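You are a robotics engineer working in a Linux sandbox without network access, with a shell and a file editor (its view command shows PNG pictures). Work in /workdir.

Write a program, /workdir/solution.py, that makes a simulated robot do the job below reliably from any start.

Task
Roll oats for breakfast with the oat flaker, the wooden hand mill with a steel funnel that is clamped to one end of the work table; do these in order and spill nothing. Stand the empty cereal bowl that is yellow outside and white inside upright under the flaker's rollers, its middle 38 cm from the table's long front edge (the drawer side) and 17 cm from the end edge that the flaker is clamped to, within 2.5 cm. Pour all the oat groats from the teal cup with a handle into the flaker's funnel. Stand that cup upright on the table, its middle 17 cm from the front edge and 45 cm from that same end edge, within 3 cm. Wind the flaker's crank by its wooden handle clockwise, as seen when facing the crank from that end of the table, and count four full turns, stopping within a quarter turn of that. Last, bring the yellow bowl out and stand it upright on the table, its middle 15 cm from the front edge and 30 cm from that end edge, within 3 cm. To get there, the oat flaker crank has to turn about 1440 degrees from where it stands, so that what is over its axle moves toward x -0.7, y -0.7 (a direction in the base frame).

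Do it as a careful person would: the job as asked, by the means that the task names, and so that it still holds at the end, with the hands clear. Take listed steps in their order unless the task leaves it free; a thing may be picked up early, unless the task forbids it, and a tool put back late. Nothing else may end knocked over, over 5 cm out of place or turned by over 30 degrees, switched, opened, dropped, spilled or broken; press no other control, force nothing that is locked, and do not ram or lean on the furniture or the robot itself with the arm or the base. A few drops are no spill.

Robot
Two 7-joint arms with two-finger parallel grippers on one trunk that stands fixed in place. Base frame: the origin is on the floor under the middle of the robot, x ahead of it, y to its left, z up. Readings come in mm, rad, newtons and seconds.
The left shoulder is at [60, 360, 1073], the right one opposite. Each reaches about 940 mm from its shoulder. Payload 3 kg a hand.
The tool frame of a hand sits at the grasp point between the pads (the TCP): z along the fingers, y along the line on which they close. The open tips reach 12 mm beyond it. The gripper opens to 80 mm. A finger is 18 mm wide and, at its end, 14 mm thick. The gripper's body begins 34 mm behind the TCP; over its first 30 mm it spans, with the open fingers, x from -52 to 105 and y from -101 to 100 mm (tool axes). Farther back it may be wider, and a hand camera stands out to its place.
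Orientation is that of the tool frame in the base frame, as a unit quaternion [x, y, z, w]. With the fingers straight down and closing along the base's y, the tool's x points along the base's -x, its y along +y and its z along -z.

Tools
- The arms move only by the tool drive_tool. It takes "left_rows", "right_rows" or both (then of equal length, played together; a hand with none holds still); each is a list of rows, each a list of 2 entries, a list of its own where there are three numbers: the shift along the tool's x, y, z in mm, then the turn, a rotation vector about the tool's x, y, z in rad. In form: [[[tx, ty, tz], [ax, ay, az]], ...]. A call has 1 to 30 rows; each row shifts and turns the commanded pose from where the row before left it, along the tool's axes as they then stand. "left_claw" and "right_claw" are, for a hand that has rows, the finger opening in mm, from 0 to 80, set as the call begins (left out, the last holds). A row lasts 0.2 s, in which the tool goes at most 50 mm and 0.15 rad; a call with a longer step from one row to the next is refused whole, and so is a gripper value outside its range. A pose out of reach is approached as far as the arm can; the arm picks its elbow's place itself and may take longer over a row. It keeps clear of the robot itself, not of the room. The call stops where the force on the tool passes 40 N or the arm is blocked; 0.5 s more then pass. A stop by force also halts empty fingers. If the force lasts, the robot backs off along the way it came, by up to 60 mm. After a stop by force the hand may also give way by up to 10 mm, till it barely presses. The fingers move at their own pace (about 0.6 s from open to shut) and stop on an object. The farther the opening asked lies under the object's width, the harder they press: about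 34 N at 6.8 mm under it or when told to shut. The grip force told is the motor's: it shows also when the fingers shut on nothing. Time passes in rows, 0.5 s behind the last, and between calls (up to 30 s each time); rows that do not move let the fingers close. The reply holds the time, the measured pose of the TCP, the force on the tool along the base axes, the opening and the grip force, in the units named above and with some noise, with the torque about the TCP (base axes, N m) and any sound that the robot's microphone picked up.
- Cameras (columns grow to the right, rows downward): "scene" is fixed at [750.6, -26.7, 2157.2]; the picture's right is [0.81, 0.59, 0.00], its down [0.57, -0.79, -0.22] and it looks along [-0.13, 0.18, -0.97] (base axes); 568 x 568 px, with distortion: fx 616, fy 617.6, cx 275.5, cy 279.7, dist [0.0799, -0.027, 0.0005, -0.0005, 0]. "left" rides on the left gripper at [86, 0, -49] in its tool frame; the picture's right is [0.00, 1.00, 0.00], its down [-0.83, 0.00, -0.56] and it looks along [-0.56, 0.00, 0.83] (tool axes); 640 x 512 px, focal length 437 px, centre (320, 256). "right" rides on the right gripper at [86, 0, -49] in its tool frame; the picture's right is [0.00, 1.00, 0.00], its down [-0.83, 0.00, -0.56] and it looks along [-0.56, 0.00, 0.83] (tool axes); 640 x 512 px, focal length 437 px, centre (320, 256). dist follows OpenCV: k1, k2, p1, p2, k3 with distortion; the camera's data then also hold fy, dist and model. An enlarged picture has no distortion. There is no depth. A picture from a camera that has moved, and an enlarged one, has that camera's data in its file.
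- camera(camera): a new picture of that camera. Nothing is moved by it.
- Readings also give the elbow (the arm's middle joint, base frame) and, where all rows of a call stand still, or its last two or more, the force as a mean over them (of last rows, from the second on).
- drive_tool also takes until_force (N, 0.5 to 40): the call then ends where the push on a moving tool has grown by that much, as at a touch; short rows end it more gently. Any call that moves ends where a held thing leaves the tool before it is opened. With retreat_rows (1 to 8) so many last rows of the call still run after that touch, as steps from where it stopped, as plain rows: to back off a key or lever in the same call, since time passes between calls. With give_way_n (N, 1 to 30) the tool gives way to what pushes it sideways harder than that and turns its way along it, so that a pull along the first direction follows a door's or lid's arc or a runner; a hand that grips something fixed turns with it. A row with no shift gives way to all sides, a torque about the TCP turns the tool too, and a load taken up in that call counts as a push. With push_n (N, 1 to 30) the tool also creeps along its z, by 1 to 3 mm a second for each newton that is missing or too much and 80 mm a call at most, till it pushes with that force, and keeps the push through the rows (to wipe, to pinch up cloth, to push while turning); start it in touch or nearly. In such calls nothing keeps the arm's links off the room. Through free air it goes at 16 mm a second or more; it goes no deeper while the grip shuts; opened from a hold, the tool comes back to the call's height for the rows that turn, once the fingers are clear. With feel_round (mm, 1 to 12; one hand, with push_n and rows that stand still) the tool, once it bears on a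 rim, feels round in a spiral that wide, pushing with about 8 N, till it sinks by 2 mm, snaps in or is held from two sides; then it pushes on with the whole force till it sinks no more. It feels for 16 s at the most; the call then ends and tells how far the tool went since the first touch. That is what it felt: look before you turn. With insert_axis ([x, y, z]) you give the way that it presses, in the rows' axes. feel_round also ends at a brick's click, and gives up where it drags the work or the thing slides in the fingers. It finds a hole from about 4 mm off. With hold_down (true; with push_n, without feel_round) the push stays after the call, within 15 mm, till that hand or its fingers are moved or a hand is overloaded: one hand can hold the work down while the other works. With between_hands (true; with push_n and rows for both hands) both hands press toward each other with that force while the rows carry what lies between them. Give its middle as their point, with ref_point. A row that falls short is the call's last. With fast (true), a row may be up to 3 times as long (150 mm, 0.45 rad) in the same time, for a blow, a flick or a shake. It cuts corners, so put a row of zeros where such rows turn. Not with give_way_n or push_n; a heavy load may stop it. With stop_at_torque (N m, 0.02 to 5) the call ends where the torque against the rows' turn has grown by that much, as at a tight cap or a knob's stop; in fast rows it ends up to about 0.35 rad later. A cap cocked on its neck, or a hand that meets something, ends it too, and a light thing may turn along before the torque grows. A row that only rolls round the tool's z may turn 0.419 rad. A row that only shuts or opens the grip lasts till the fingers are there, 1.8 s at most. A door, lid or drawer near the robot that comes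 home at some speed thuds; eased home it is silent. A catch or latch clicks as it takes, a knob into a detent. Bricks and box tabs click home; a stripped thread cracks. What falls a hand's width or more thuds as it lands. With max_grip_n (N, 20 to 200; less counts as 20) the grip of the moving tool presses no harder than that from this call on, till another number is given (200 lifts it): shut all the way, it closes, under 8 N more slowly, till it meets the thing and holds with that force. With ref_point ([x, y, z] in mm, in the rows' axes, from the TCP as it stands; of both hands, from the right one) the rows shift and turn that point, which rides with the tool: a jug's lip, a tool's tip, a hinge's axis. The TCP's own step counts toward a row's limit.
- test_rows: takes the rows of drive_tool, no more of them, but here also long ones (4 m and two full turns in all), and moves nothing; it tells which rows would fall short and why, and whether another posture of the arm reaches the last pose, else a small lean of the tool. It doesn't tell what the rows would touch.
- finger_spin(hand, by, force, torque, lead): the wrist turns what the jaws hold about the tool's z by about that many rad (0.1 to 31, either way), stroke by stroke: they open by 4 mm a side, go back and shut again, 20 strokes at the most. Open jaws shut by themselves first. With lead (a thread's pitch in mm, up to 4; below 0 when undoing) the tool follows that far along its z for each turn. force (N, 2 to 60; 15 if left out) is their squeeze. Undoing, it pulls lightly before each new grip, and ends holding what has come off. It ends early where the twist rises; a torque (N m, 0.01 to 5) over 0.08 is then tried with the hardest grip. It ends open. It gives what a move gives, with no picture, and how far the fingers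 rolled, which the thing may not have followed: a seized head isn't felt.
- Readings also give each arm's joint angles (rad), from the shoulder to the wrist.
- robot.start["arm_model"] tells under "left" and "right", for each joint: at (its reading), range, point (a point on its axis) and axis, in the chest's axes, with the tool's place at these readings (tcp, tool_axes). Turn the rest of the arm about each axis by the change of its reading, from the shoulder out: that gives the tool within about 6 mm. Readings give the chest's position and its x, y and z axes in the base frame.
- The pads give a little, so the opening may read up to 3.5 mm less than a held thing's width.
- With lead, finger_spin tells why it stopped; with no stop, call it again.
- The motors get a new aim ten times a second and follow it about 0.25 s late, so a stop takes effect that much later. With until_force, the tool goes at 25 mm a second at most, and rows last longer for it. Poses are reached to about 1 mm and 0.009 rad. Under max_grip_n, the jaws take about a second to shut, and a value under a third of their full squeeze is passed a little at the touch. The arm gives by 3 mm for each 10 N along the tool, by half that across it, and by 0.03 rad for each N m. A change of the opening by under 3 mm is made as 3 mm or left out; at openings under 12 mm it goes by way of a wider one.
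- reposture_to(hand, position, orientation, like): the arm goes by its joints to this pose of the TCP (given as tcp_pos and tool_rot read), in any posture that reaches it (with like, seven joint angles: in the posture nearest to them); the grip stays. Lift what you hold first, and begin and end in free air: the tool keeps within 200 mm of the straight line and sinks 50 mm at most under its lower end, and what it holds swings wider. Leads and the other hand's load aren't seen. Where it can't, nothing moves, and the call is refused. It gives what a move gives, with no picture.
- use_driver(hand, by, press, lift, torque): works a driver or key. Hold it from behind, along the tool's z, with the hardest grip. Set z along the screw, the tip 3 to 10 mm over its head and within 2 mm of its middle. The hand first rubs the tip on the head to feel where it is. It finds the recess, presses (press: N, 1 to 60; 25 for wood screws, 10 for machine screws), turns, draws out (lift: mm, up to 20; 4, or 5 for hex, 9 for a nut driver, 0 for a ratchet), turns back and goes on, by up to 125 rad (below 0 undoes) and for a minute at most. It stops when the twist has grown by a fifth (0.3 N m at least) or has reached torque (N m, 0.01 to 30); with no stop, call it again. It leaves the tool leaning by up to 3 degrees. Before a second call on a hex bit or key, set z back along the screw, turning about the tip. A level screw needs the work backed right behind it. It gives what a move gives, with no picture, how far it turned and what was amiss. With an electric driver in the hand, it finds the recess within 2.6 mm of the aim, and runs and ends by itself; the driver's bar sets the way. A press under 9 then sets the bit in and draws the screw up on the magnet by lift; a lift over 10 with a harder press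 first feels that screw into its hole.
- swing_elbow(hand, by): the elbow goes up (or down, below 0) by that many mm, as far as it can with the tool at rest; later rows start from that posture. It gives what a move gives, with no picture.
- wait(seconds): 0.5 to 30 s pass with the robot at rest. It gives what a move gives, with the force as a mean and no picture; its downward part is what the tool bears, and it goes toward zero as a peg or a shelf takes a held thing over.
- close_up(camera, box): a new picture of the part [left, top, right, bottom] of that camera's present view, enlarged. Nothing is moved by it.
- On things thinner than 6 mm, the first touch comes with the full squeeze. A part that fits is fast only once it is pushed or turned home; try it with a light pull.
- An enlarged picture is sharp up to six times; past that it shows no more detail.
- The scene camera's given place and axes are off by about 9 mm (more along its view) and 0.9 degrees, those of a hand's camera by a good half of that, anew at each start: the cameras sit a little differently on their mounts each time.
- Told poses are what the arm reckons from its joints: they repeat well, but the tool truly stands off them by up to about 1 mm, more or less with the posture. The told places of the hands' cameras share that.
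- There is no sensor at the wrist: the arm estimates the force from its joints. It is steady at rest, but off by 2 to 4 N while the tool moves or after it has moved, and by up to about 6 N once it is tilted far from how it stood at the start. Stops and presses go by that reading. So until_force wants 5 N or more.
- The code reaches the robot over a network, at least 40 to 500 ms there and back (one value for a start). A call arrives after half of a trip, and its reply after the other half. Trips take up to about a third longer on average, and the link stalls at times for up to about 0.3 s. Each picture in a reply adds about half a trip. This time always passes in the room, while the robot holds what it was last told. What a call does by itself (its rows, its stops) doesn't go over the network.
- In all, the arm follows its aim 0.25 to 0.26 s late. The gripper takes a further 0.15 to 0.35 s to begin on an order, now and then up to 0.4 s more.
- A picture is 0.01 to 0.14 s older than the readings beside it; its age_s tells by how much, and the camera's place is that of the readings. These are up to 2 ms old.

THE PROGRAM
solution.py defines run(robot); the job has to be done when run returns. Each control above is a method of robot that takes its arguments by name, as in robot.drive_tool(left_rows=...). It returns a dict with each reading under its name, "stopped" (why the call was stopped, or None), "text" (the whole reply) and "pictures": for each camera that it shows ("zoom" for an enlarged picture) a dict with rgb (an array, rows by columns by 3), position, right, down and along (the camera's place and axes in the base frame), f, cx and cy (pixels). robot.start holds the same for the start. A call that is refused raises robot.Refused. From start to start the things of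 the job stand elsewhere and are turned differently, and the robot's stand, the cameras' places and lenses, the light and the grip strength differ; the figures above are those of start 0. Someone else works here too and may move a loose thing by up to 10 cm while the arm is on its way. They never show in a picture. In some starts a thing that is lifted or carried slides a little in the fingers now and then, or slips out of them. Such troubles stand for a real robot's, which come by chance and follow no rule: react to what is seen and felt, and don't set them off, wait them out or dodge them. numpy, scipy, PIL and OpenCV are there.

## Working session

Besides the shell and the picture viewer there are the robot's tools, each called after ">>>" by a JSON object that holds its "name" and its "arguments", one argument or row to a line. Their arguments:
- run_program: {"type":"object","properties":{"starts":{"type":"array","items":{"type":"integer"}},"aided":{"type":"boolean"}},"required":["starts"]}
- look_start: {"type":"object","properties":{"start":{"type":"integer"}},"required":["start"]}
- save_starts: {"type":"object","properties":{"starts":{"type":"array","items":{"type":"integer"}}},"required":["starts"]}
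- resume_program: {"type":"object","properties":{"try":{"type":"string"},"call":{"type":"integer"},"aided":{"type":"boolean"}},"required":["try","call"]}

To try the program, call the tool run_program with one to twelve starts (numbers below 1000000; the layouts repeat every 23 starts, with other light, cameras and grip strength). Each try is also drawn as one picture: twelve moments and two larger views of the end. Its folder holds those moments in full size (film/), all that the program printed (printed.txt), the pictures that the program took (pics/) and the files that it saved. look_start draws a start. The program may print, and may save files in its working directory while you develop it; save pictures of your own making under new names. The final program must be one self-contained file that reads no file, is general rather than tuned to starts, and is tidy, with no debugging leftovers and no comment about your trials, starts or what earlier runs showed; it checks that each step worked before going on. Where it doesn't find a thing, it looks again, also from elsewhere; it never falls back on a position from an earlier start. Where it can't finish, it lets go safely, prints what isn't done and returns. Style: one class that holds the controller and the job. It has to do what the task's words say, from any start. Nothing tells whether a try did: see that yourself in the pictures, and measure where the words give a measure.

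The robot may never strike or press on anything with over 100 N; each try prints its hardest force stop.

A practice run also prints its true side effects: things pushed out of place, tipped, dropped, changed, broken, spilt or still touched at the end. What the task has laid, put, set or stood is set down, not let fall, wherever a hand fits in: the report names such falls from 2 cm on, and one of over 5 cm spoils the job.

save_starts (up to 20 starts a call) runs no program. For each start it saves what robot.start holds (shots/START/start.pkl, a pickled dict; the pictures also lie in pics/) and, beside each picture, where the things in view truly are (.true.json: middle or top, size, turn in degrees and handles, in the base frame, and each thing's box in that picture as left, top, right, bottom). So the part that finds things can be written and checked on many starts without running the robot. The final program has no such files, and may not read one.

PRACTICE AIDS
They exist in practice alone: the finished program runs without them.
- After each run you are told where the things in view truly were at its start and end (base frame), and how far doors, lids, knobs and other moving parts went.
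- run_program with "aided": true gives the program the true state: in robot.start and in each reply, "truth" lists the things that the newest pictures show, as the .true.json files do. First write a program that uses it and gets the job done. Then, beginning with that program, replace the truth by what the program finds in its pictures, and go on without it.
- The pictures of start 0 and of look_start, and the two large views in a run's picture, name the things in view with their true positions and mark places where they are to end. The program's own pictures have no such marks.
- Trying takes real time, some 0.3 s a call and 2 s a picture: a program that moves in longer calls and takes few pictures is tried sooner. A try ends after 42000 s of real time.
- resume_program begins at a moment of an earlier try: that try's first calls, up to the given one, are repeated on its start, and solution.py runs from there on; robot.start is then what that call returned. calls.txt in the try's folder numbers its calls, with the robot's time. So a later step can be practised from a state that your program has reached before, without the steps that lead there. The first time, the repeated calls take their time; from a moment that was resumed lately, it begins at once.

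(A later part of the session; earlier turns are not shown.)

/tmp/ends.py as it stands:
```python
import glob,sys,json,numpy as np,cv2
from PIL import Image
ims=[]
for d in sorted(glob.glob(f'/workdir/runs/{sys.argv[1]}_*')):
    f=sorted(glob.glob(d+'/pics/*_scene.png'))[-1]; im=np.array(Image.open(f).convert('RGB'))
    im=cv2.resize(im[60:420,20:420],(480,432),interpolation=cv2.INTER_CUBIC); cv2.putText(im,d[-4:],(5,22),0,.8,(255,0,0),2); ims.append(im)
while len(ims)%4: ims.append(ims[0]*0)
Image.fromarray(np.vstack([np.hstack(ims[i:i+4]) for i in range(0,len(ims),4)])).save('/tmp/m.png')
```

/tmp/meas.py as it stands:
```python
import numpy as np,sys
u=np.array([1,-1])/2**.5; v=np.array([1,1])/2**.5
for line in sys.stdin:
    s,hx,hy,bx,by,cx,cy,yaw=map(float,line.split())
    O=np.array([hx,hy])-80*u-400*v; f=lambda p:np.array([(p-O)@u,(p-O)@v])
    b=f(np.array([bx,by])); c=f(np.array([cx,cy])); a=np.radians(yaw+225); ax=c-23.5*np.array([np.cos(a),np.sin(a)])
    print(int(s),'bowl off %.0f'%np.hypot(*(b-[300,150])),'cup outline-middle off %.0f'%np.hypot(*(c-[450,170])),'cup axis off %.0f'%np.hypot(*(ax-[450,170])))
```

```bash
cd /workdir && sed -n 1000,1472p solution.py
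```

```text
    def handle_heading(self, view, cup):
        """The cup's pose turned about its axis to where its handle shows, if it shows."""
        poses = np.array([cup @ turn(UP, angle) for angle in np.arange(-180, 180, 2) * DEG])
        middle, left, right = (self.sample(view, "teal", apply(poses, CUP_HANDLE + V * side)).clip(-0.1, 0.1)
                               for side in (0, 11, -11))
        scores = smooth_round(np.nansum(np.maximum(middle - np.maximum(left, right), 0), 1))
        return poses[scores.argmax()] if scores.max() > 0.1 else cup

    def cup_outline(self, view, cup):
        """The cup's outline as it shows from the side, with its handle's: points, and the way out."""
        eye = apply(inv(cup), self.eye(view)[:3, 3])
        top = HEIGHT["cup"]
        wall = [(heading(eye) + side * np.pi / 2, z, level(heading(eye) + side * np.pi / 2))
                for side in (-1, 1) for z in np.linspace(6, top - 6, 8)]
        ends = [(heading(eye) + np.pi * ((eye[2] - z) * out > 0) + around, z, out * UP)
                for z, out in ((0, -1), (top, 1)) for around in np.linspace(-1, 1, 7)]
        edges = [(level(angle) * (RADIUS["cup"] - (top - z) * np.tan(CUP_WALL_SLANT)) + UP * z, out)
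                 for angle, z, out in wall + ends]
        for point in CUP_HANDLE[1:-1]:
            out = (point - CUP_HANDLE.mean(0)) / norm(point - CUP_HANDLE.mean(0))
            edges.append((point + 6 * out, out))
        points, across = np.transpose(edges, (1, 0, 2))
        return apply(cup, points), across @ cup[:3, :3].T

    def find_fallen(self, view):
        """The pose in which a cup on its side best fits the view's most teal patch, and its score."""
        def fit(pose, offsets, width, full):
            points, across = self.cup_outline(view, pose)
            return share(self.contrast(view, "teal", offsets[:, None] + points, across * width, full), 0.9)

        places = WORK_MIDDLE + grid(400, 10)
        teal = self.sample(view, "teal", places[:, None] + grid(20, 10) + UP * RADIUS["cup"])
        best = places[np.nan_to_num(teal, nan=-1).mean(1).argmax()], 0.0, 1
        for offsets, turns, width in ((grid(30, 3), range(0, 360, 8), 3.0), (grid(4, 1), range(-8, 9), 1.5)):
            (place, facing, _), found = best, []
            for angle, side in product(facing + np.array(turns) * DEG, (1, -1)):
                scores = fit(lying(place, angle, side), offsets, width, 0.35)
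                found.append((scores.max(), (place + offsets[scores.argmax()], angle, side)))
            best = max(found, key=lambda entry: entry[0])[1]
        return lying(*best), fit(lying(*best), np.zeros((1, 3)), 4.0, 0.15)[0]

    def rim_steps(self):
        """How sharply the hand's picture changes across the held cup's rim, by sectors of it."""
        hand, _, grip = self.held
        out = level(np.arange(72) * 5 * DEG)[:, None]
        points = UP * HEIGHT["cup"] + out * (RADIUS["cup"] + np.arange(-15, 15, 0.25))[:, None]
        profile = self.sample(self.view(hand), "colour", apply(self.pose(hand) @ grip, points))
        return np.minimum(norm(np.diff(profile, axis=1), axis=2), 0.25).reshape(12, 6, -1)

    def slide(self, before):
        """How far the held cup's rim has moved in the hand's picture, in mm, since it showed as before."""
        both = np.array([before, self.rim_steps()])
        both = both[:, np.isfinite(both).all(0).mean((1, 2)) > 0.6]
        before, now = np.nan_to_num(both - np.nanmean(both, (2, 3), keepdims=True))
        shifts = np.arange(-48, 49)
        matches = [(before * np.roll(now, by, 2)).sum((1, 2)) for by in shifts]
        return np.median(np.abs(shifts[np.argmax(matches, 0)])) / 4

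    def groats_in(self, view, cup):
        """What share of the cup's mouth, as far as it is in sight, shows the groats' strong brown."""
        mouth = grid(CUP_MOUTH, 0.5)
        mouth = mouth[norm(mouth, axis=1) < CUP_MOUTH - 2] + UP * HEIGHT["cup"]
        grey = self.sample(view, "grey", apply(cup, mouth))
        return (grey < -0.27).sum() / max(np.isfinite(grey).sum(), 1)

    # ---- Looking about ----

    def look_at(self, hand, target, distance, slopes, headings=range(0, 360, 45)):
        """Point a hand's camera at a target from where the arm does so with ease. Returns a list
        with the view, or an empty one."""
        options = []
        for slope, ahead, roll in product(slopes, headings, range(0, 360, 60)):
            along = np.cos(slope * DEG) * level(ahead * DEG) - np.sin(slope * DEG) * UP
            eye = aim(target - along * distance, along, level((ahead - 90) * DEG)) @ turn(UP, roll * DEG)
            options.append(dict(pose=eye @ inv(CAMERA)))
        for plan in self.plans_from(hand, options)[:4]:
            if self.travel(hand, plan["first"]):
                return [self.view(hand)]
        return []

    def glances(self, target):
        """Views of the table round a target: one more, from another place, whenever it is asked for."""
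        self.rest()
        yield self.view("scene")
        for offset, hand in product((0 * U, 200 * U, 150 * V, -150 * V), HANDS):
            self.rest(HANDS[1 - HANDS.index(hand)])
            yield from self.look_at(hand, target + offset, 560, (60, 75, 90))

    def look_at_crank(self):
        """A view of the crank from the table's end, as a list with the view or an empty one."""
        for hand in HANDS[::-1]:
            views = self.look_at(hand, self.flaker + HUB_FACE, 220, (0, 12, 24), (-20, 0, 20))
            if views:
                return views
        return []

    def shun(self, views):
        """See to it that the next looks are taken from elsewhere than these, which were in vain."""
        for view in views:
            if view["name"] in HANDS:
                self.shunned[view["name"]].append(view["joints"])

    def survey(self):
        """Find the flaker and the table's edges, and with them the errors of the cameras' places.
        A doubtful fit is tried again; as poor pictures may be the cause, less is asked each time."""
        first = self.view("scene", self.robot.start["pictures"]["scene"])
        for attempt, view in enumerate(chain([first], self.glances(self.flaker))):
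            guess = self.table
            for place in [place for score, place in self.find_funnel(view, self.flaker, 480) if score > 0.4]:
                self.table = guess @ shift(place - self.flaker)
                views = [self.find_pads(hand) for hand in HANDS]
                if self.survey_from_near(views) > max(GOOD_FIT - 0.06 * attempt, POOR_FIT):
                    return self.balance(views)
                self.shun(views[2:])
                self.rest()
                self.table, self.flaker = guess, FLAKER_SEAT.copy()
                self.mounts = dict.fromkeys(self.mounts, np.eye(4))
        raise RuntimeError("the flaker and the table's edges are not to be made out")

    def survey_from_near(self, views):
        """Add looks at what may be the flaker and at the table's corner. Returns how well all fits."""
        self.rest("right")
        views += self.look_at("left", self.flaker + UP * FUNNEL_TOP, 320, (66, 78, 90))
        found = self.find_funnel(views[-1], self.flaker, 100)
        if not found or found[0][0] < 0.5:
            return 0
        self.table = self.table @ shift(found[0][1] - self.flaker)
        self.rest("left")
        views.append(self.view("scene"))
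        self.aim_by_funnel(views[-1])
        views += self.look_at("right", np.array([180, 140, 0]), 560, (60, 75, 90))
        self.rest("right")
        if self.find_heading(views) < POOR_FIT:
            return 0
        views += self.look_at_crank()
        return self.adjust(views)

    def locate(self):
        """Find where the bowl and the cup stand now. A cup that has fallen over is stood up again."""
        for attempt in range(ATTEMPTS):
            self.find_things()
            if stands(self.things["cup"]):
                return
            if not attempt:
                print("The cup has fallen over, and groats may have been spilt.")
            if not self.transfer("cup", self.free_spots("cup")):
                break
        raise RuntimeError("the cup could not be stood up again")

    def find_things(self):
        """Look about till both the bowl and the cup have been seen."""
        missing = list(RADIUS)
        for view in self.glances(WORK_MIDDLE):
            missing = [kind for kind in missing
                       if not self.sight(view, kind, shift(WORK_MIDDLE), 400, may_lie=kind == "cup")]
            if not missing:
                return self.rest()
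        raise RuntimeError(f"the {missing[0]} is not to be seen on the table")

    def sight(self, view, kind, near, reach, least=0.6, may_lie=False):
        """Note where a view shows a thing, and return whether it does. A hand's camera sees more
        exactly than the scene's, which counts only where it shows that the thing has moved."""
        pose, score = self.search(view, kind, near, reach, least)
        fallen, fit = self.find_fallen(view) if may_lie else (None, 0)
        if fit > max(score, 0.72):
            pose = fallen
        elif score < 0.55:
            return False
        if kind == "cup" and stands(pose):
            pose = self.handle_heading(view, pose)
        if view["name"] == "scene":
            before, self.from_afar[kind] = self.from_afar.get(kind), pose
            if before is not None and (apart(kind, pose, before) < 7 or apart(kind, pose, self.things[kind]) < 12):
                return True
        self.things[kind] = pose
        return True

    # ---- Handling the bowl and the cup ----

    def grasp(self, hand, kind):
        """Shut the fingers. Returns whether they hold something as wide as the thing."""
        self.set_fingers(hand, SHUT[kind])
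        return self.holds(hand, kind)

    def holds(self, hand, kind):
        return not self.empty(hand, kind) and abs(self.width(hand) - WIDTH[kind]) < 7

    def empty(self, hand, kind):
        """Whether the fingers have shut on nothing."""
        return self.width(hand) < SHUT[kind] + 1.2

    def withdraw(self, hand, kind):
        """Let go and draw the hand back along its fingers. Fingers that have lost the thing stay
        as they are, as they may be inside it."""
        if not self.empty(hand, kind):
            self.set_fingers(hand, OPENING[kind])
        self.held = None
        self.command[hand] = self.read_pose(hand)
        self.move(hand, [self.commanded(hand) @ shift(-STANDOFF * UP)], step=18)

    def take(self, plan, kind):
        """Grasp a thing as planned, if two looks on the way agree that it is still there."""
        hand, planned = plan["hand"], self.things[kind]
        self.set_fingers(hand, OPENING[kind])
        if not self.travel(hand, plan["first"]):
            return False
        for reach, least, most, back in ((130, 0.6, 18, 45), (30, 0.35, 7.5, 0)):
            before = self.things[kind]
            there = self.sight(self.view(hand), kind, before, reach, least)
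            if not there:
                self.shunned[hand].append(plan["first"])
            now = self.things[kind]
            if not there or norm((now - before)[:3, 3]) > most or apart(kind, planned, now) > 18:
                self.move(hand, [plan["approach"][0] @ shift(-STANDOFF * UP)])
                return False
            grasp = now @ inv(plan["grip"])
            way = [grasp @ shift(-45 * UP), grasp @ shift(-back * UP)]
            if not self.move(hand, way, step=15, **({} if back else dict(until_force=10))):
                self.withdraw(hand, kind)
                return False
        if not self.grasp(hand, kind):
            self.withdraw(hand, kind)
            return False
        self.held = hand, kind, inv(self.pose(hand)) @ self.things[kind]
        return True

    def lift(self):
        """Lift the held thing off the table. Returns whether it is still in the fingers."""
        hand, kind, _ = self.held
        self.move(hand, [shift(UP * CARRY_HEIGHT) @ self.commanded(hand)], step=10)
        if self.empty(hand, kind):
            self.withdraw(hand, kind)
        return self.held is not None

    def set_down(self, spots):
        """Carry the held thing to the best of the spots, or else to a free one, and stand it there."""
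        hand, kind, grip = self.held
        for _ in range(3):
            if self.empty(hand, kind):
                return self.withdraw(hand, kind)
            here = self.plans_here(hand, grip=grip)
            plans = self.plan_carry(here, kind, spots) or self.plan_carry(here, kind, self.free_spots(kind))
            if plans and self.carry(plans[0]):
                return
        raise RuntimeError(f"there is no way to set the {kind} down")

    def carry(self, plan):
        """Carry the held thing as planned and stand it down. Returns whether it got there."""
        hand, kind, _ = self.held
        there = self.move(hand, plan["carry"][:-1], step=12, swing=0.06) and not self.empty(hand, kind)
        if there:
            self.lower(plan["spot"])
        return there

    def lower(self, spot):
        """Lower the held thing onto a spot by touch, as it may have slid, let go and see where it stands."""
        hand, kind, grip = self.held
        for force in (6, 9, 12):
            self.move(hand, [shift(-UP * 20) @ spot @ inv(grip)], step=3, until_force=force)
            if (self.pose(hand) @ grip)[2, 3] < 4 or self.empty(hand, kind):
                break
        self.things[kind] = upright(self.pose(hand) @ grip)
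        self.withdraw(hand, kind)
        self.sight(self.view(hand), kind, self.things[kind], 50)

    def transfer(self, kind, spots):
        """Move a thing to one of the spots. Returns whether either hand has a way to try it."""
        plan = self.best_plan(lambda hand: self.plan_carry(self.plan_pick(hand, kind), kind, spots))
        if plan and self.take(plan, kind) and self.lift():
            self.set_down(spots)
        return plan is not None

    def off_place(self, kind, place):
        return norm(apply(self.things[kind], CUP_MIDDLE * (kind == "cup")) - place)

    def stand(self, kind, place, within=10.0):
        """See to it that a thing stands at a place. What is in the way is moved aside, and what
        no hand can bring there at once goes by way of a free spot."""
        other = "cup" if kind == "bowl" else "bowl"
        for attempt in range(ATTEMPTS + 1):
            self.locate()
            if self.off_place(kind, place) < (within if attempt < 2 else 1.5 * within):
                return
            if attempt < ATTEMPTS and not self.transfer(kind, spots_at(kind, place)):
                here = self.things[kind][:3, 3]
                near = min(self.off_place(other, here), self.off_place(other, place)) < 170
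                if not (near and self.transfer(other, self.free_spots(other, shun=[(here, 170), (place, 170)]))
                        or self.transfer(kind, self.free_spots(kind, shun=[(here, 50)]))):
                    break
        raise RuntimeError(f"the {kind} could not be brought to its place")

    def stand_bowl_under(self):
        self.stand("bowl", BOWL_UNDER_ROLLERS, within=6.5)

    # ---- Pouring ----

    def pour(self):
        """Empty the cup into the funnel and stand it down again. If it cannot well be poured
        from where it stands, it is first stood where it can."""
        ends = spots_at("cup", CUP_PLACE) + self.free_spots("cup", cost=1.5)
        spots = []
        for attempt in range(ATTEMPTS):
            self.stand_bowl_under()
            plan = self.best_plan(lambda hand: self.plan_carry(
                self.plan_tip(self.plan_raise(self.plan_pick(hand, "cup", True))), "cup", ends))
            if plan is None or (plan["cost"] > EASY + 1 and attempt < 4):
                cup, spots = self.things["cup"], spots or self.pouring_spots()
                if all(apart("cup", cup, spot) > 20 for _, spot in spots) and self.transfer("cup", spots):
                    continue
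                if plan is None and self.transfer("cup", self.free_spots("cup", shun=[(cup[:3, 3], 50)])):
                    continue
            if plan is None:
                break
            if not self.take(plan, "cup"):
                continue
            seat = self.rim_steps()
            if self.lift():
                emptied = self.bring_up(seat, ends) and self.tip_out(seat)
                self.set_down(ends if emptied else spots or self.pouring_spots())
                if emptied:
                    return
        raise RuntimeError("the cup could not be emptied into the funnel")

    def sits_well(self, seat):
        """Whether the cup is still in the fingers, and about as it sat when it was grasped."""
        return self.holds(self.held[0], "cup") and self.slide(seat) < MOST_SLIDE

    def bring_up(self, seat, ends):
        """Raise the held cup over the funnel, to where it can be tipped. Returns whether it is there."""
        hand, _, grip = self.held
        plans = self.plan_carry(self.plan_tip(self.plan_raise(self.plans_here(hand, grip=grip))), "cup", ends)
        return bool(plans) and self.sits_well(seat) and self.move(hand, plans[0]["raise"], step=8, swing=0.05)

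    def tip_out(self, seat):
        """Tip the cup over the funnel; while single groats still show in it, tip it again and further.
        Returns whether it is empty."""
        hand, _, grip = self.held
        left = 1.0
        for tilt in POUR_TILT + np.array([0, 12, 0]) * DEG:
            if left < 0.001 or not self.sits_well(seat):
                break
            plans = self.plan_tip(self.plans_here(hand, grip=grip), tilt)
            plan = next((plan for plan in plans if self.follows(hand, plan["tip"])), None)
            if plan:
                left = min(left, self.tip(plan, tilt))
        return left < 0.04

    def tip(self, plan, tilt):
        """Tip the cup as planned, look into it and right it. Returns the share of groats that showed."""
        hand, _, grip = self.held

        def tilted(start, end):
            return [self.pouring_pose(*plan["lip"], part) @ inv(grip)
                    for part in np.linspace(start, end, int(abs(end - start) / (5 * DEG)) + 2)]

        if not (self.move(hand, tilted(0, 70 * DEG), step=12) and
                self.move(hand, tilted(70 * DEG, tilt), swing=0.03)):
            self.move(hand, [plan["upright"]], step=12, swing=0.08)
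            return 1.0
        self.state.update(self.robot.wait(seconds=2))
        self.move(hand, tilted(tilt, 80 * DEG))
        left = self.groats_in(self.view(hand), self.pose(hand) @ grip) if self.holds(hand, "cup") else 1.0
        self.move(hand, tilted(80 * DEG, 0) + [plan["upright"]])
        return left

    # ---- Winding ----

    def see_crank(self):
        """Look how the crank stands, counting whole turns as they are known."""
        for _ in range(4):
            self.rest()
            for view in self.look_at_crank():
                angle, score = self.find_crank(view)
                if score > 0.5:
                    self.crank_angle = angle
                    return
                self.shun([view])
        raise RuntimeError("the crank is not to be seen")

    def bowl_stays(self):
        """Look whether the bowl, as far as it shows, is still under the rollers."""
        self.sight(self.view("scene"), "bowl", self.things["bowl"], 120)
        return self.off_place("bowl", BOWL_UNDER_ROLLERS) < 10

    def wind(self):
        """Wind the crank by its turns, taking the handle anew for each stroke."""
        self.see_crank()
        goal = self.crank_angle + CRANK_TURNS * 2 * np.pi
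        for _ in range(2 * ATTEMPTS):
            self.stand_bowl_under()
            plan = self.best_plan(lambda hand: self.plan_crank(hand, goal))
            if plan is None:
                break
            hand = plan["hand"]
            self.set_fingers(hand, OPENING["crank"])
            if not self.travel(hand, plan["first"]):
                continue
            if self.move(hand, plan["approach"], step=15, give=7):
                self.strokes(hand, plan["holds"][0], goal)
            self.withdraw(hand, "crank")
            self.see_crank()
            if self.crank_angle > goal - 25 * DEG:
                return
        raise RuntimeError("the crank could not be wound all the way")

    def strokes(self, hand, hold, goal):
        """Wind on towards the goal for as long as this hand can and the bowl stays under the rollers.
        Then roll the open fingers round the handle till there is room behind them."""
        while self.crank_angle < goal - 10 * DEG:
            plans = self.plan_strokes(self.plans_here(hand, holds=[hold]), goal)
            if not plans or not self.bowl_stays():
                break
            hold = plans[0]["holds"][1]
            if not self.stroke(hand, self.crank_stroke(*self.stroke_ends(goal)[:2], *hold)):
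                return
        for plan in self.plan_leave(hand)[:1]:
            self.move(hand, plan["leave"][:1], step=15, swing=0.14, give=7)

    def stroke(self, hand, way):
        """Take the handle, wind it along the way and let go. Returns whether all went well."""
        if not (self.move(hand, way[:1], step=15, swing=0.14, give=7) and self.grasp(hand, "crank")):
            return False
        wound = self.move(hand, way[1:], swing=0.14, give=9) and self.holds(hand, "crank")
        _, aside, up = apply(self.pose(hand), 4 * UP) - self.flaker - CRANK_CENTRE
        self.crank_angle += wrap(np.arctan2(aside, -up) - self.crank_angle)
        self.set_fingers(hand, OPENING["crank"])
        return wound

    # ---- The job ----

    def bring_out(self):
        """Stand the bowl at its last place, and see that the cup still stands at its own."""
        for kind, place in (("cup", CUP_PLACE), ("bowl", BOWL_PLACE)) * 2:
            self.stand(kind, place)

    def let_go(self):
        """Stand down what is still held, on a free spot or else straight below, and draw back."""
        if self.held:
            hand, kind, grip = self.held
            plans = self.plan_carry(self.plans_here(hand, grip=grip), kind, self.free_spots(kind))
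            if not (plans and self.carry(plans[0])):
                thing = self.pose(hand) @ grip
                if self.empty(hand, kind):
                    self.withdraw(hand, kind)
                elif min(thing[:2, 3]) > 30 and thing[2, 3] < 120:
                    self.lower(upright(thing))
        if not self.held:
            for hand in HANDS:
                if self.holds(hand, "crank"):
                    self.withdraw(hand, "crank")
            self.rest()

    def run(self):
        """Do the steps in their order; where one cannot be done, let go and say what is left."""
        steps = [("finding the table and the flaker", self.survey),
                 ("standing the bowl under the rollers", self.stand_bowl_under),
                 ("pouring the groats into the funnel", self.pour),
                 ("standing the cup at its place", lambda: self.stand("cup", CUP_PLACE)),
                 ("winding the crank", self.wind),
                 ("bringing the bowl out", self.bring_out)]
        for index, (_, step) in enumerate(steps):
            try:
                step()
            except (RuntimeError, self.robot.Refused) as trouble:
                print(f"Stopped: {trouble}. Not done: {'; '.join(name for name, _ in steps[index:])}.")
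                with suppress(RuntimeError, self.robot.Refused):
                    self.let_go()
                return
        print("Done: the oats are rolled, and the cup and the bowl stand at their places.")


def run(robot):
    OatRoller(robot).run()
```

```bash
cd /workdir && python /tmp/meas.py <<'EOF'
3012 643 106 620 -225 752 -317 176
3013 750 283 730 -47 855 -148 134
3014 573 177 552 -156 674 -237 -107
3015 643 177 619 -153 750 -237 -126
3016 573 106 553 -229 683 -318 -147
3017 785 106 763 -228 896 -322 156
3018 573 106 547 -223 679 -312 -127
3019 714 106 690 -220 826 -310 -149
3020 573 177 553 -156 678 -237 -106
3021 573 177 549 -153 678 -236 -106
3022 573 177 546 -154 675 -234 -106
3023 785 106 764 -226 898 -323 153
EOF
python /tmp/ends.py 042
```

```text
3012 bowl off 2 cup outline-middle off 10 cup axis off 14
3013 bowl off 3 cup outline-middle off 9 cup axis off 14
3014 bowl off 1 cup outline-middle off 10 cup axis off 13
3015 bowl off 4 cup outline-middle off 13 cup axis off 11
3016 bowl off 3 cup outline-middle off 11 cup axis off 15
3017 bowl off 2 cup outline-middle off 13 cup axis off 11
3018 bowl off 6 cup outline-middle off 9 cup axis off 14
3019 bowl off 7 cup outline-middle off 15 cup axis off 8
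3020 bowl off 1 cup outline-middle off 12 cup axis off 12
3021 bowl off 4 cup outline-middle off 13 cup axis off 11
3022 bowl off 6 cup outline-middle off 14 cup axis off 10
3023 bowl off 0 cup outline-middle off 15 cup axis off 9
```

View /tmp/m.png

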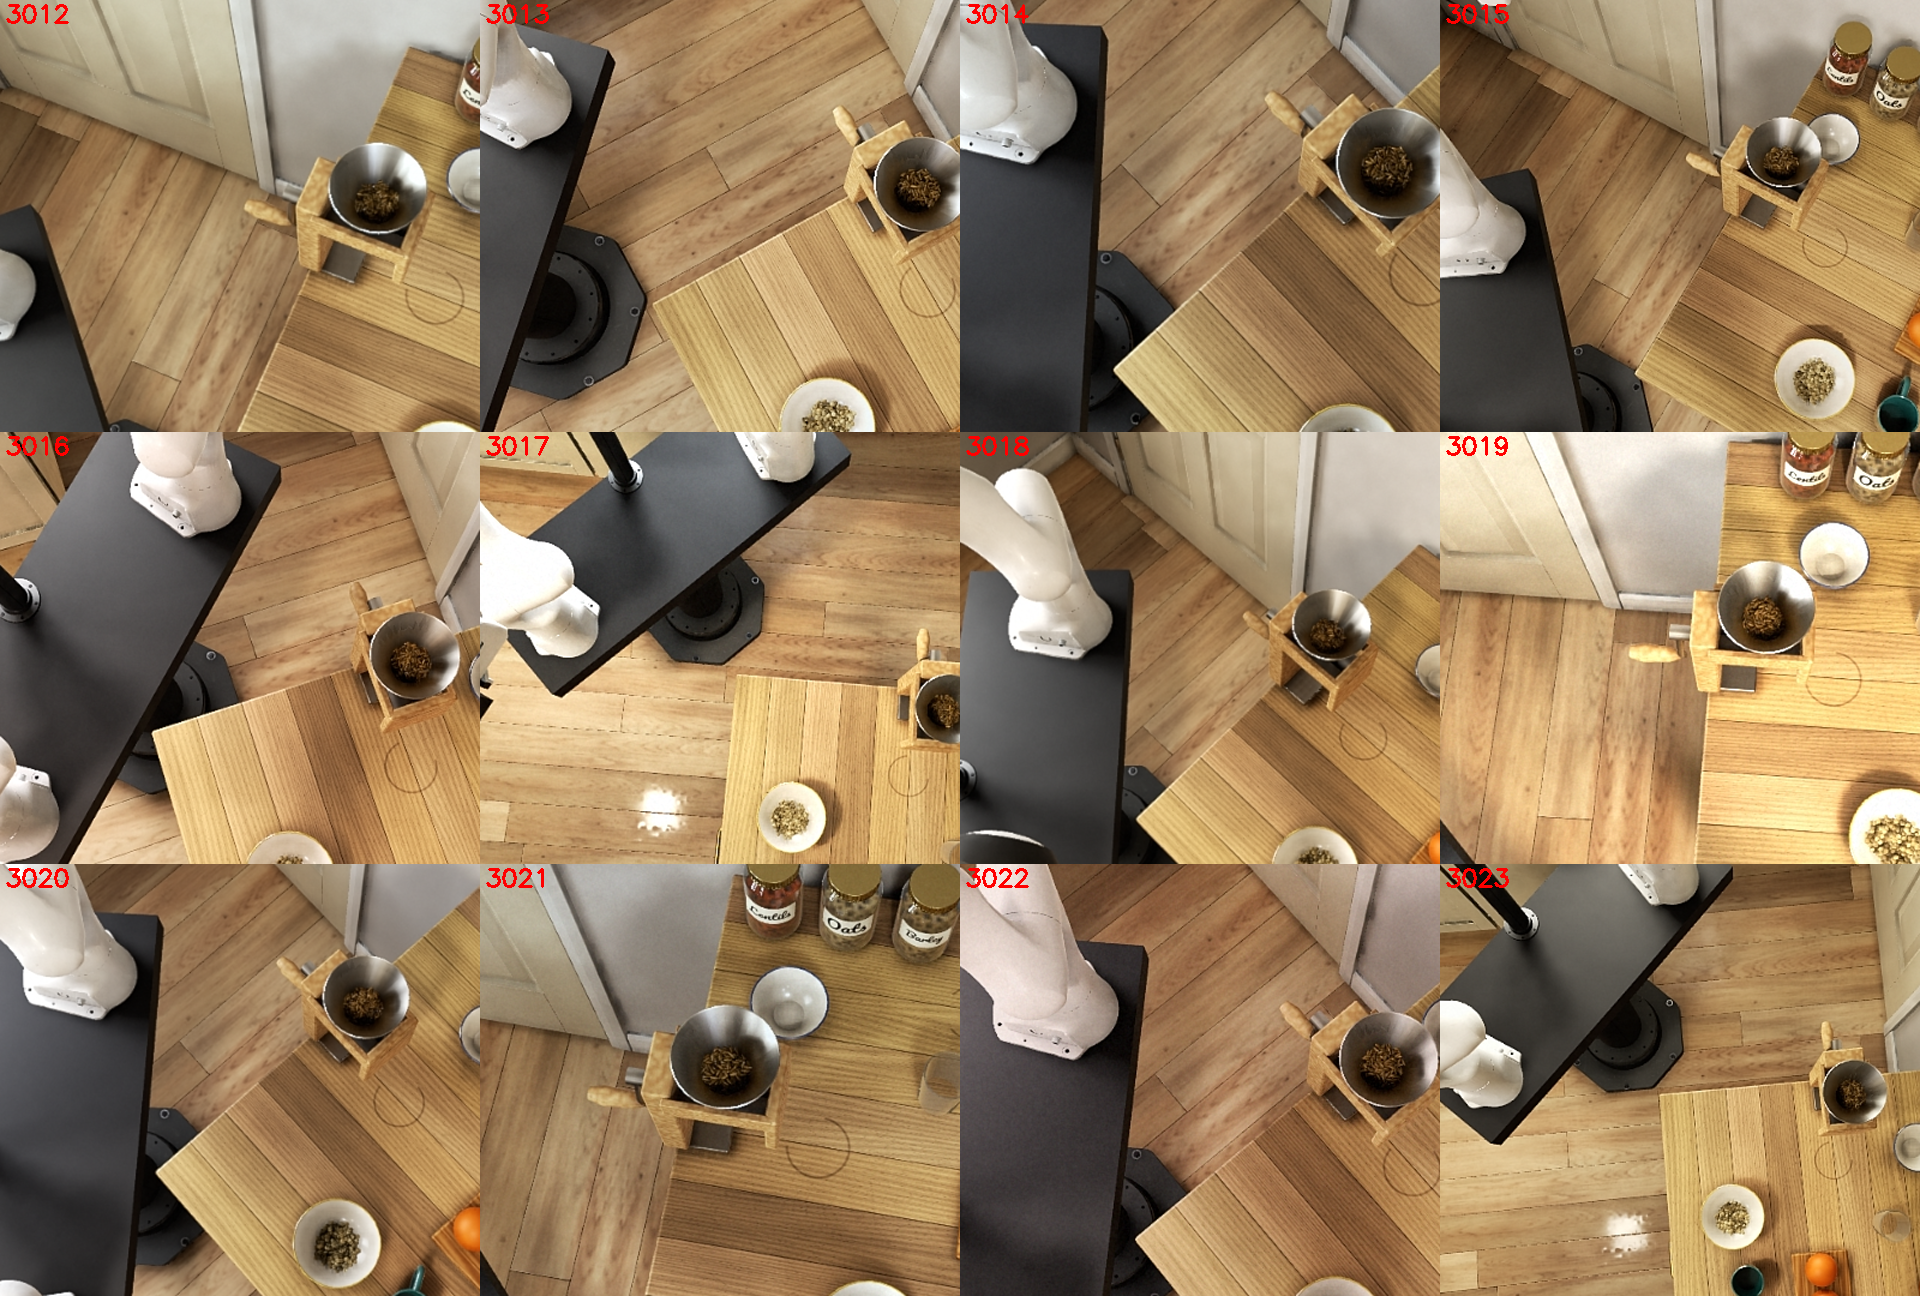

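View /workdir/runs/042_start3023/film.png

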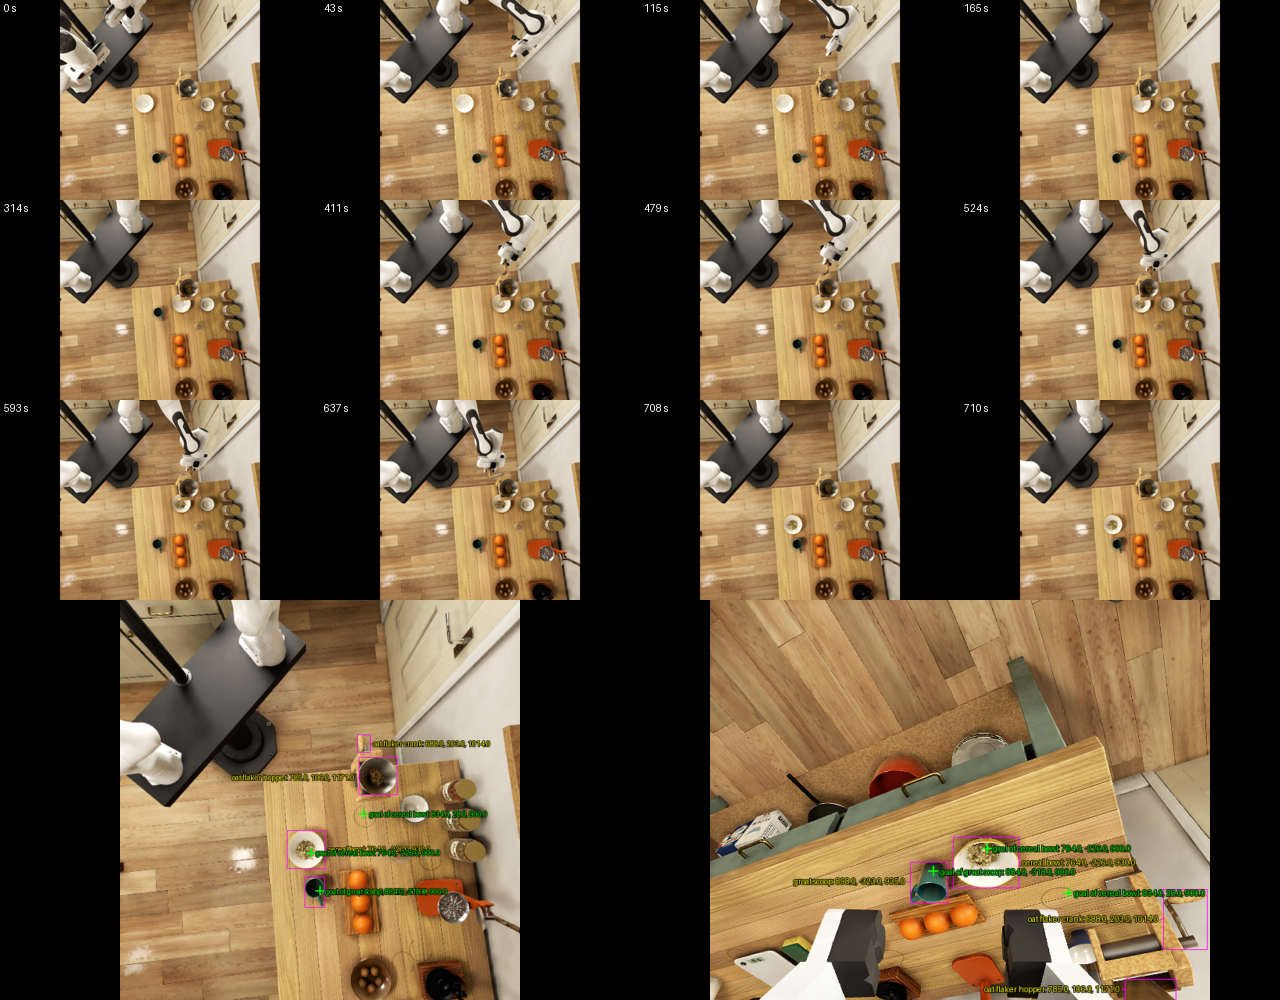

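```bash
cd /workdir && ls runs/042_start3023/pics | head -12; cat runs/042_start3023/pics/$(ls runs/042_start3023/pics | grep json | sed -n 20p); echo; python - <<'EOF'
import glob,re,os
for d in sorted(glob.glob('runs/04[12]_*')):
    calls=[l.split() for l in open(d+'/calls.txt') if l.strip()]
    pics={}
    for f in glob.glob(d+'/pics/*.png'):
        m=re.match(r'(\d+)_(\w+)\.png',os.path.basename(f))
        if m: pics.setdefault(int(m[1]),[]).append(m[2])
    s=''
    names=[pics[k] for k in sorted(pics) if k>0]
    i=0
    for c in calls:
        n=c[-1]
        if n=='camera':
            s+=names[i][0][0].upper() if i<len(names) else '?'; i+=1
        else: s+={'drive_tool':'d','reposture_to':'.','wait':'w','test_rows':'t'}.get(n,'?')
    s=re.sub(r'\.+','.',s)
    s=re.sub(r'(Sdddd){3,}',lambda m:'[%d strokes]'%(len(m[0])//5),s)
    print(d[-4:],s)
EOF
```

```text
000_left.json
000_left.png
000_right.json
000_right.png
000_scene.json
000_scene.png
002_right.json
002_right.png
004_right.json
004_right.png
006_right.json
006_right.png
{"position": [390.4, 6.9, 1494.2], "right": [0.5004, -0.7923, 0.349], "down": [-0.8657, -0.4569, 0.2043], "along": [-0.0024, -0.4045, -0.9145], "f": 436.8, "cx": 320.0, "cy": 256.0, "age_s": 0.093}
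3000 dRdRRdLdLL.L.S.R.L.Sd.RdRdddddddR.SSd.RdRddddd.Sd.RdRdddddddR.Sd.LdLddLdLdddLtdddwdLddddddL.Sd.RdRdddddddR.S.L.Sd.d[22 strokes]dd.L.Sd.dSddddSddddddd.L.SSd.RdRdddddddR.SSS
3001 dRdRRdLdLL.L.S.R.L.Sd.RdRdddddddR.SSd.RdRdddddddR.Sd.RdRddRdRdddRtdddwdRddddddR.S.L.Sd.d[24 strokes]ddd.L.SSd.RdRdddddddR.SSS
3002 dRdRRdLdLL.L.S.R.L.Sd.RdRdddddddR.Sd.RdRdddddddR.SSd.RdRddRdRdddRtdddwdRddddddR.S.L.Sd.d[24 strokes]ddd.L.SSd.RdRdddddddR.SSS
3003 dRdRRdLdLL.L.S.R.L.Sd.RdRdddddddR.SSd.RdRddRdRdddRtdddwdRddddddR.S.L.Sd.d[24 strokes]ddd.L.SSd.RdRdddddddddR.SSS
3004 dRdRRdLdLL.L.S.R.L.Sd.Rd.Sd.RdRdddddddR.SSd.RdRdddddddR.Sd.LdLddLdLdddLtdddwdLddddddL.S.L.Sd.d[24 strokes]ddd.L.SSd.RdRdddddddR.SSS
3005 dRdRRdLdLL.L.S.R.L.Sd.RdRdddddddR.SSd.RdRdddddddR.SdSd.LdLddLdLdddLtdddwdLddddddL.S.L.Sd.d[24 strokes]ddd.L.SSd.RdRddddddddR.SSS
3006 dRdRRdLdLL.L.S.R.L.Sd.RdRddddddddR.Sd.RdRdddddddR.SSd.RdRddRdd.Sd.RdRddRdRdddRtdddwdRddddddR.S.L.Sd.Sd.d[24 strokes]ddd.L.SSd.RdRdddddddR.SSS
3007 dRdRRdLdLL.L.S.R.L.Sd.RdRdddddddddR.SSd.RdRddRdRdddRtdddwdRddddddR.S.L.Sd.d[24 strokes]ddd.L.SSd.RdRdddddddR.SSS
3008 dRdRRdLdLL.L.S.R.L.Sd.RdRdddddddR.SSd.RdRdddddddR.Sd.LdLddLdLdddLtdddwdLddddddL.S.L.Sd.d[24 strokes]ddd.L.SSd.RdRdddddddR.SSS
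3009 dRdRRdLdLL.L.S.R.L.Sd.RdRdddddddR.SSd.RdRddRdRdddRtdddwdRddddddR.S.L.Sd.d[24 strokes]ddd.L.SSd.RdRddddddddR.SSS
3010 dRdRRdLdLL.L.S.R.L.Sd.RdRddddddddR.SSd.RdRdddddddR.Sd.LdLddLdLdddLtdddwdLddddddL.S.L.Sd.d[24 strokes]ddd.L.SSd.RdRdddddddR.SSS
3011 dRdRRdLdLL.L.S.R.L.Sd.RdRdddddddR.SSd.RdRddRdRdddRtdddwdRddddddR.S.L.Sd.d[24 strokes]ddd.L.SSd.RdRdddddddR.SSS
3012 dRdRRdLdLL.L.S.R.L.Sd.RdRdddddddR.SSd.RdRdddddddR.Sd.RdRddRdRdddRtdddwdRddddddR.S.L.Sd.d[24 strokes]ddd.L.SSd.RdRdddddddR.SSS
3013 dRdRRdLdLL.L.S.R.L.Sd.RdRdddddddR.SSd.RdRdddddddR.Sd.LdLddLdLdddLtdddwdLddddddL.S.L.Sd.d[24 strokes]ddd.L.SSd.RdRdddddddR.SSS
3014 dRdRRdLdLL.L.S.R.L.Sd.RdRdddddddR.SSd.RdRddRdRdddRtdddwdRddddddR.S.L.Sd.d[24 strokes]ddd.L.SSd.RdRdddddddR.SSS
3015 dRdRRdLdLL.L.S.R.L.Sd.RdRdddddddR.SSd.RdRddRdRdddRtdddwdRddddddR.S.L.Sd.d[24 strokes]ddd.L.SSd.RdRdddddddR.SSS
3016 dRdRRdLdLL.L.S.R.L.Sd.RdRdddddddR.SSd.RdRddRdRdddRtdddwdRddddddR.S.L.Sd.d[24 strokes]ddd.L.SSd.RdRdddddddR.SSS
3017 dRdRRdLdLL.L.S.R.L.Sd.RdRdddddddR.SSd.RdRdddddddR.Sd.LdLddLdLdddLtdddwdLddddddL.Sd.RdRdddddddR.S.L.Sd.d[24 strokes]ddd.L.SSd.RdRdddddddR.SSS
3018 dRdRRdLdLL.L.S.R.L.Sd.Rd.Sd.RdRdddddddR.SSd.RdRddRdRdddRtdddwdRddddddR.S.L.Sd.d[24 strokes]ddd.L.SSd.RdRdddddddR.SSS
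3019 dRdRRdLdLL.L.S.R.L.Sd.RdRd.Sd.RdRd.Sd.RdRdddddddR.SSd.RdRddRdRdddRtdddwdRddddddR.S.L.Sd.d[24 strokes]ddd.L.SSd.RdRdddddddR.SSS
3020 dRdRRdLdLL.L.S.R.L.Sd.RdRdddddddR.SSd.RdRddRdRdddRtdddwdRddddddR.S.L.Sd.d[24 strokes]ddd.L.SSd.RdRdddddddR.SSS
3021 dRdRRdLdLL.L.S.R.L.Sd.RdRdddddddR.SSd.RdRddRdRdddRtdddwdRddddddR.S.L.Sd.d[24 strokes]ddd.L.SSd.RdRdddddddR.SSS
3022 dRdRRdLdLL.L.S.R.L.Sd.RdRdddddddR.SSd.RdRddRdRdddRtdddwdRddddddR.S.L.Sd.d[24 strokes]ddd.L.SSd.RdRddddddddR.SSS
3023 dRdRRdLdLL.L.S.R.L.dRdRRdLdLL.Ld.SdRdRRdLdLL.L.S.R.L.Sd.RdRdddddddR.SSd.RdRdddddddR.Sd.LdLddLdLdddLtdddwdLddddddL.Sd.RdRdddddddR.S.L.Sd.d[24 strokes]ddd.L.SSd.RdRdddddddR.SSS
```

```bash
cd /workdir && cat > /tmp/sheet.py <<'EOF'
import sys,glob,os,re,numpy as np,cv2
from PIL import Image
d,a,b=sys.argv[1],int(sys.argv[2]),int(sys.argv[3]); out=sys.argv[4]
fs=sorted(f for f in glob.glob(d+'/pics/*.png') if not f.split('/')[-1].startswith('000'))[a:b]
ims=[]
for f in fs:
    im=np.array(Image.open(f).convert('RGB')); im=cv2.resize(im,(480,420),interpolation=cv2.INTER_AREA)
    cv2.putText(im,os.path.basename(f)[:-4],(5,22),0,.8,(255,0,0),2); ims.append(im)
while len(ims)%4: ims.append(ims[0]*0)
Image.fromarray(np.vstack([np.hstack(ims[i:i+4]) for i in range(0,len(ims),4)])).save(out)
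EOF
python /tmp/sheet.py runs/041_start3000 14 22 /tmp/a.png; python /tmp/sheet.py runs/041_start3006 18 26 /tmp/b.png; python /tmp/sheet.py runs/042_start3019 10 22 /tmp/c.png; python /tmp/sheet.py runs/042_start3023 6 30 /tmp/d.png
```

```text
(no output)
```

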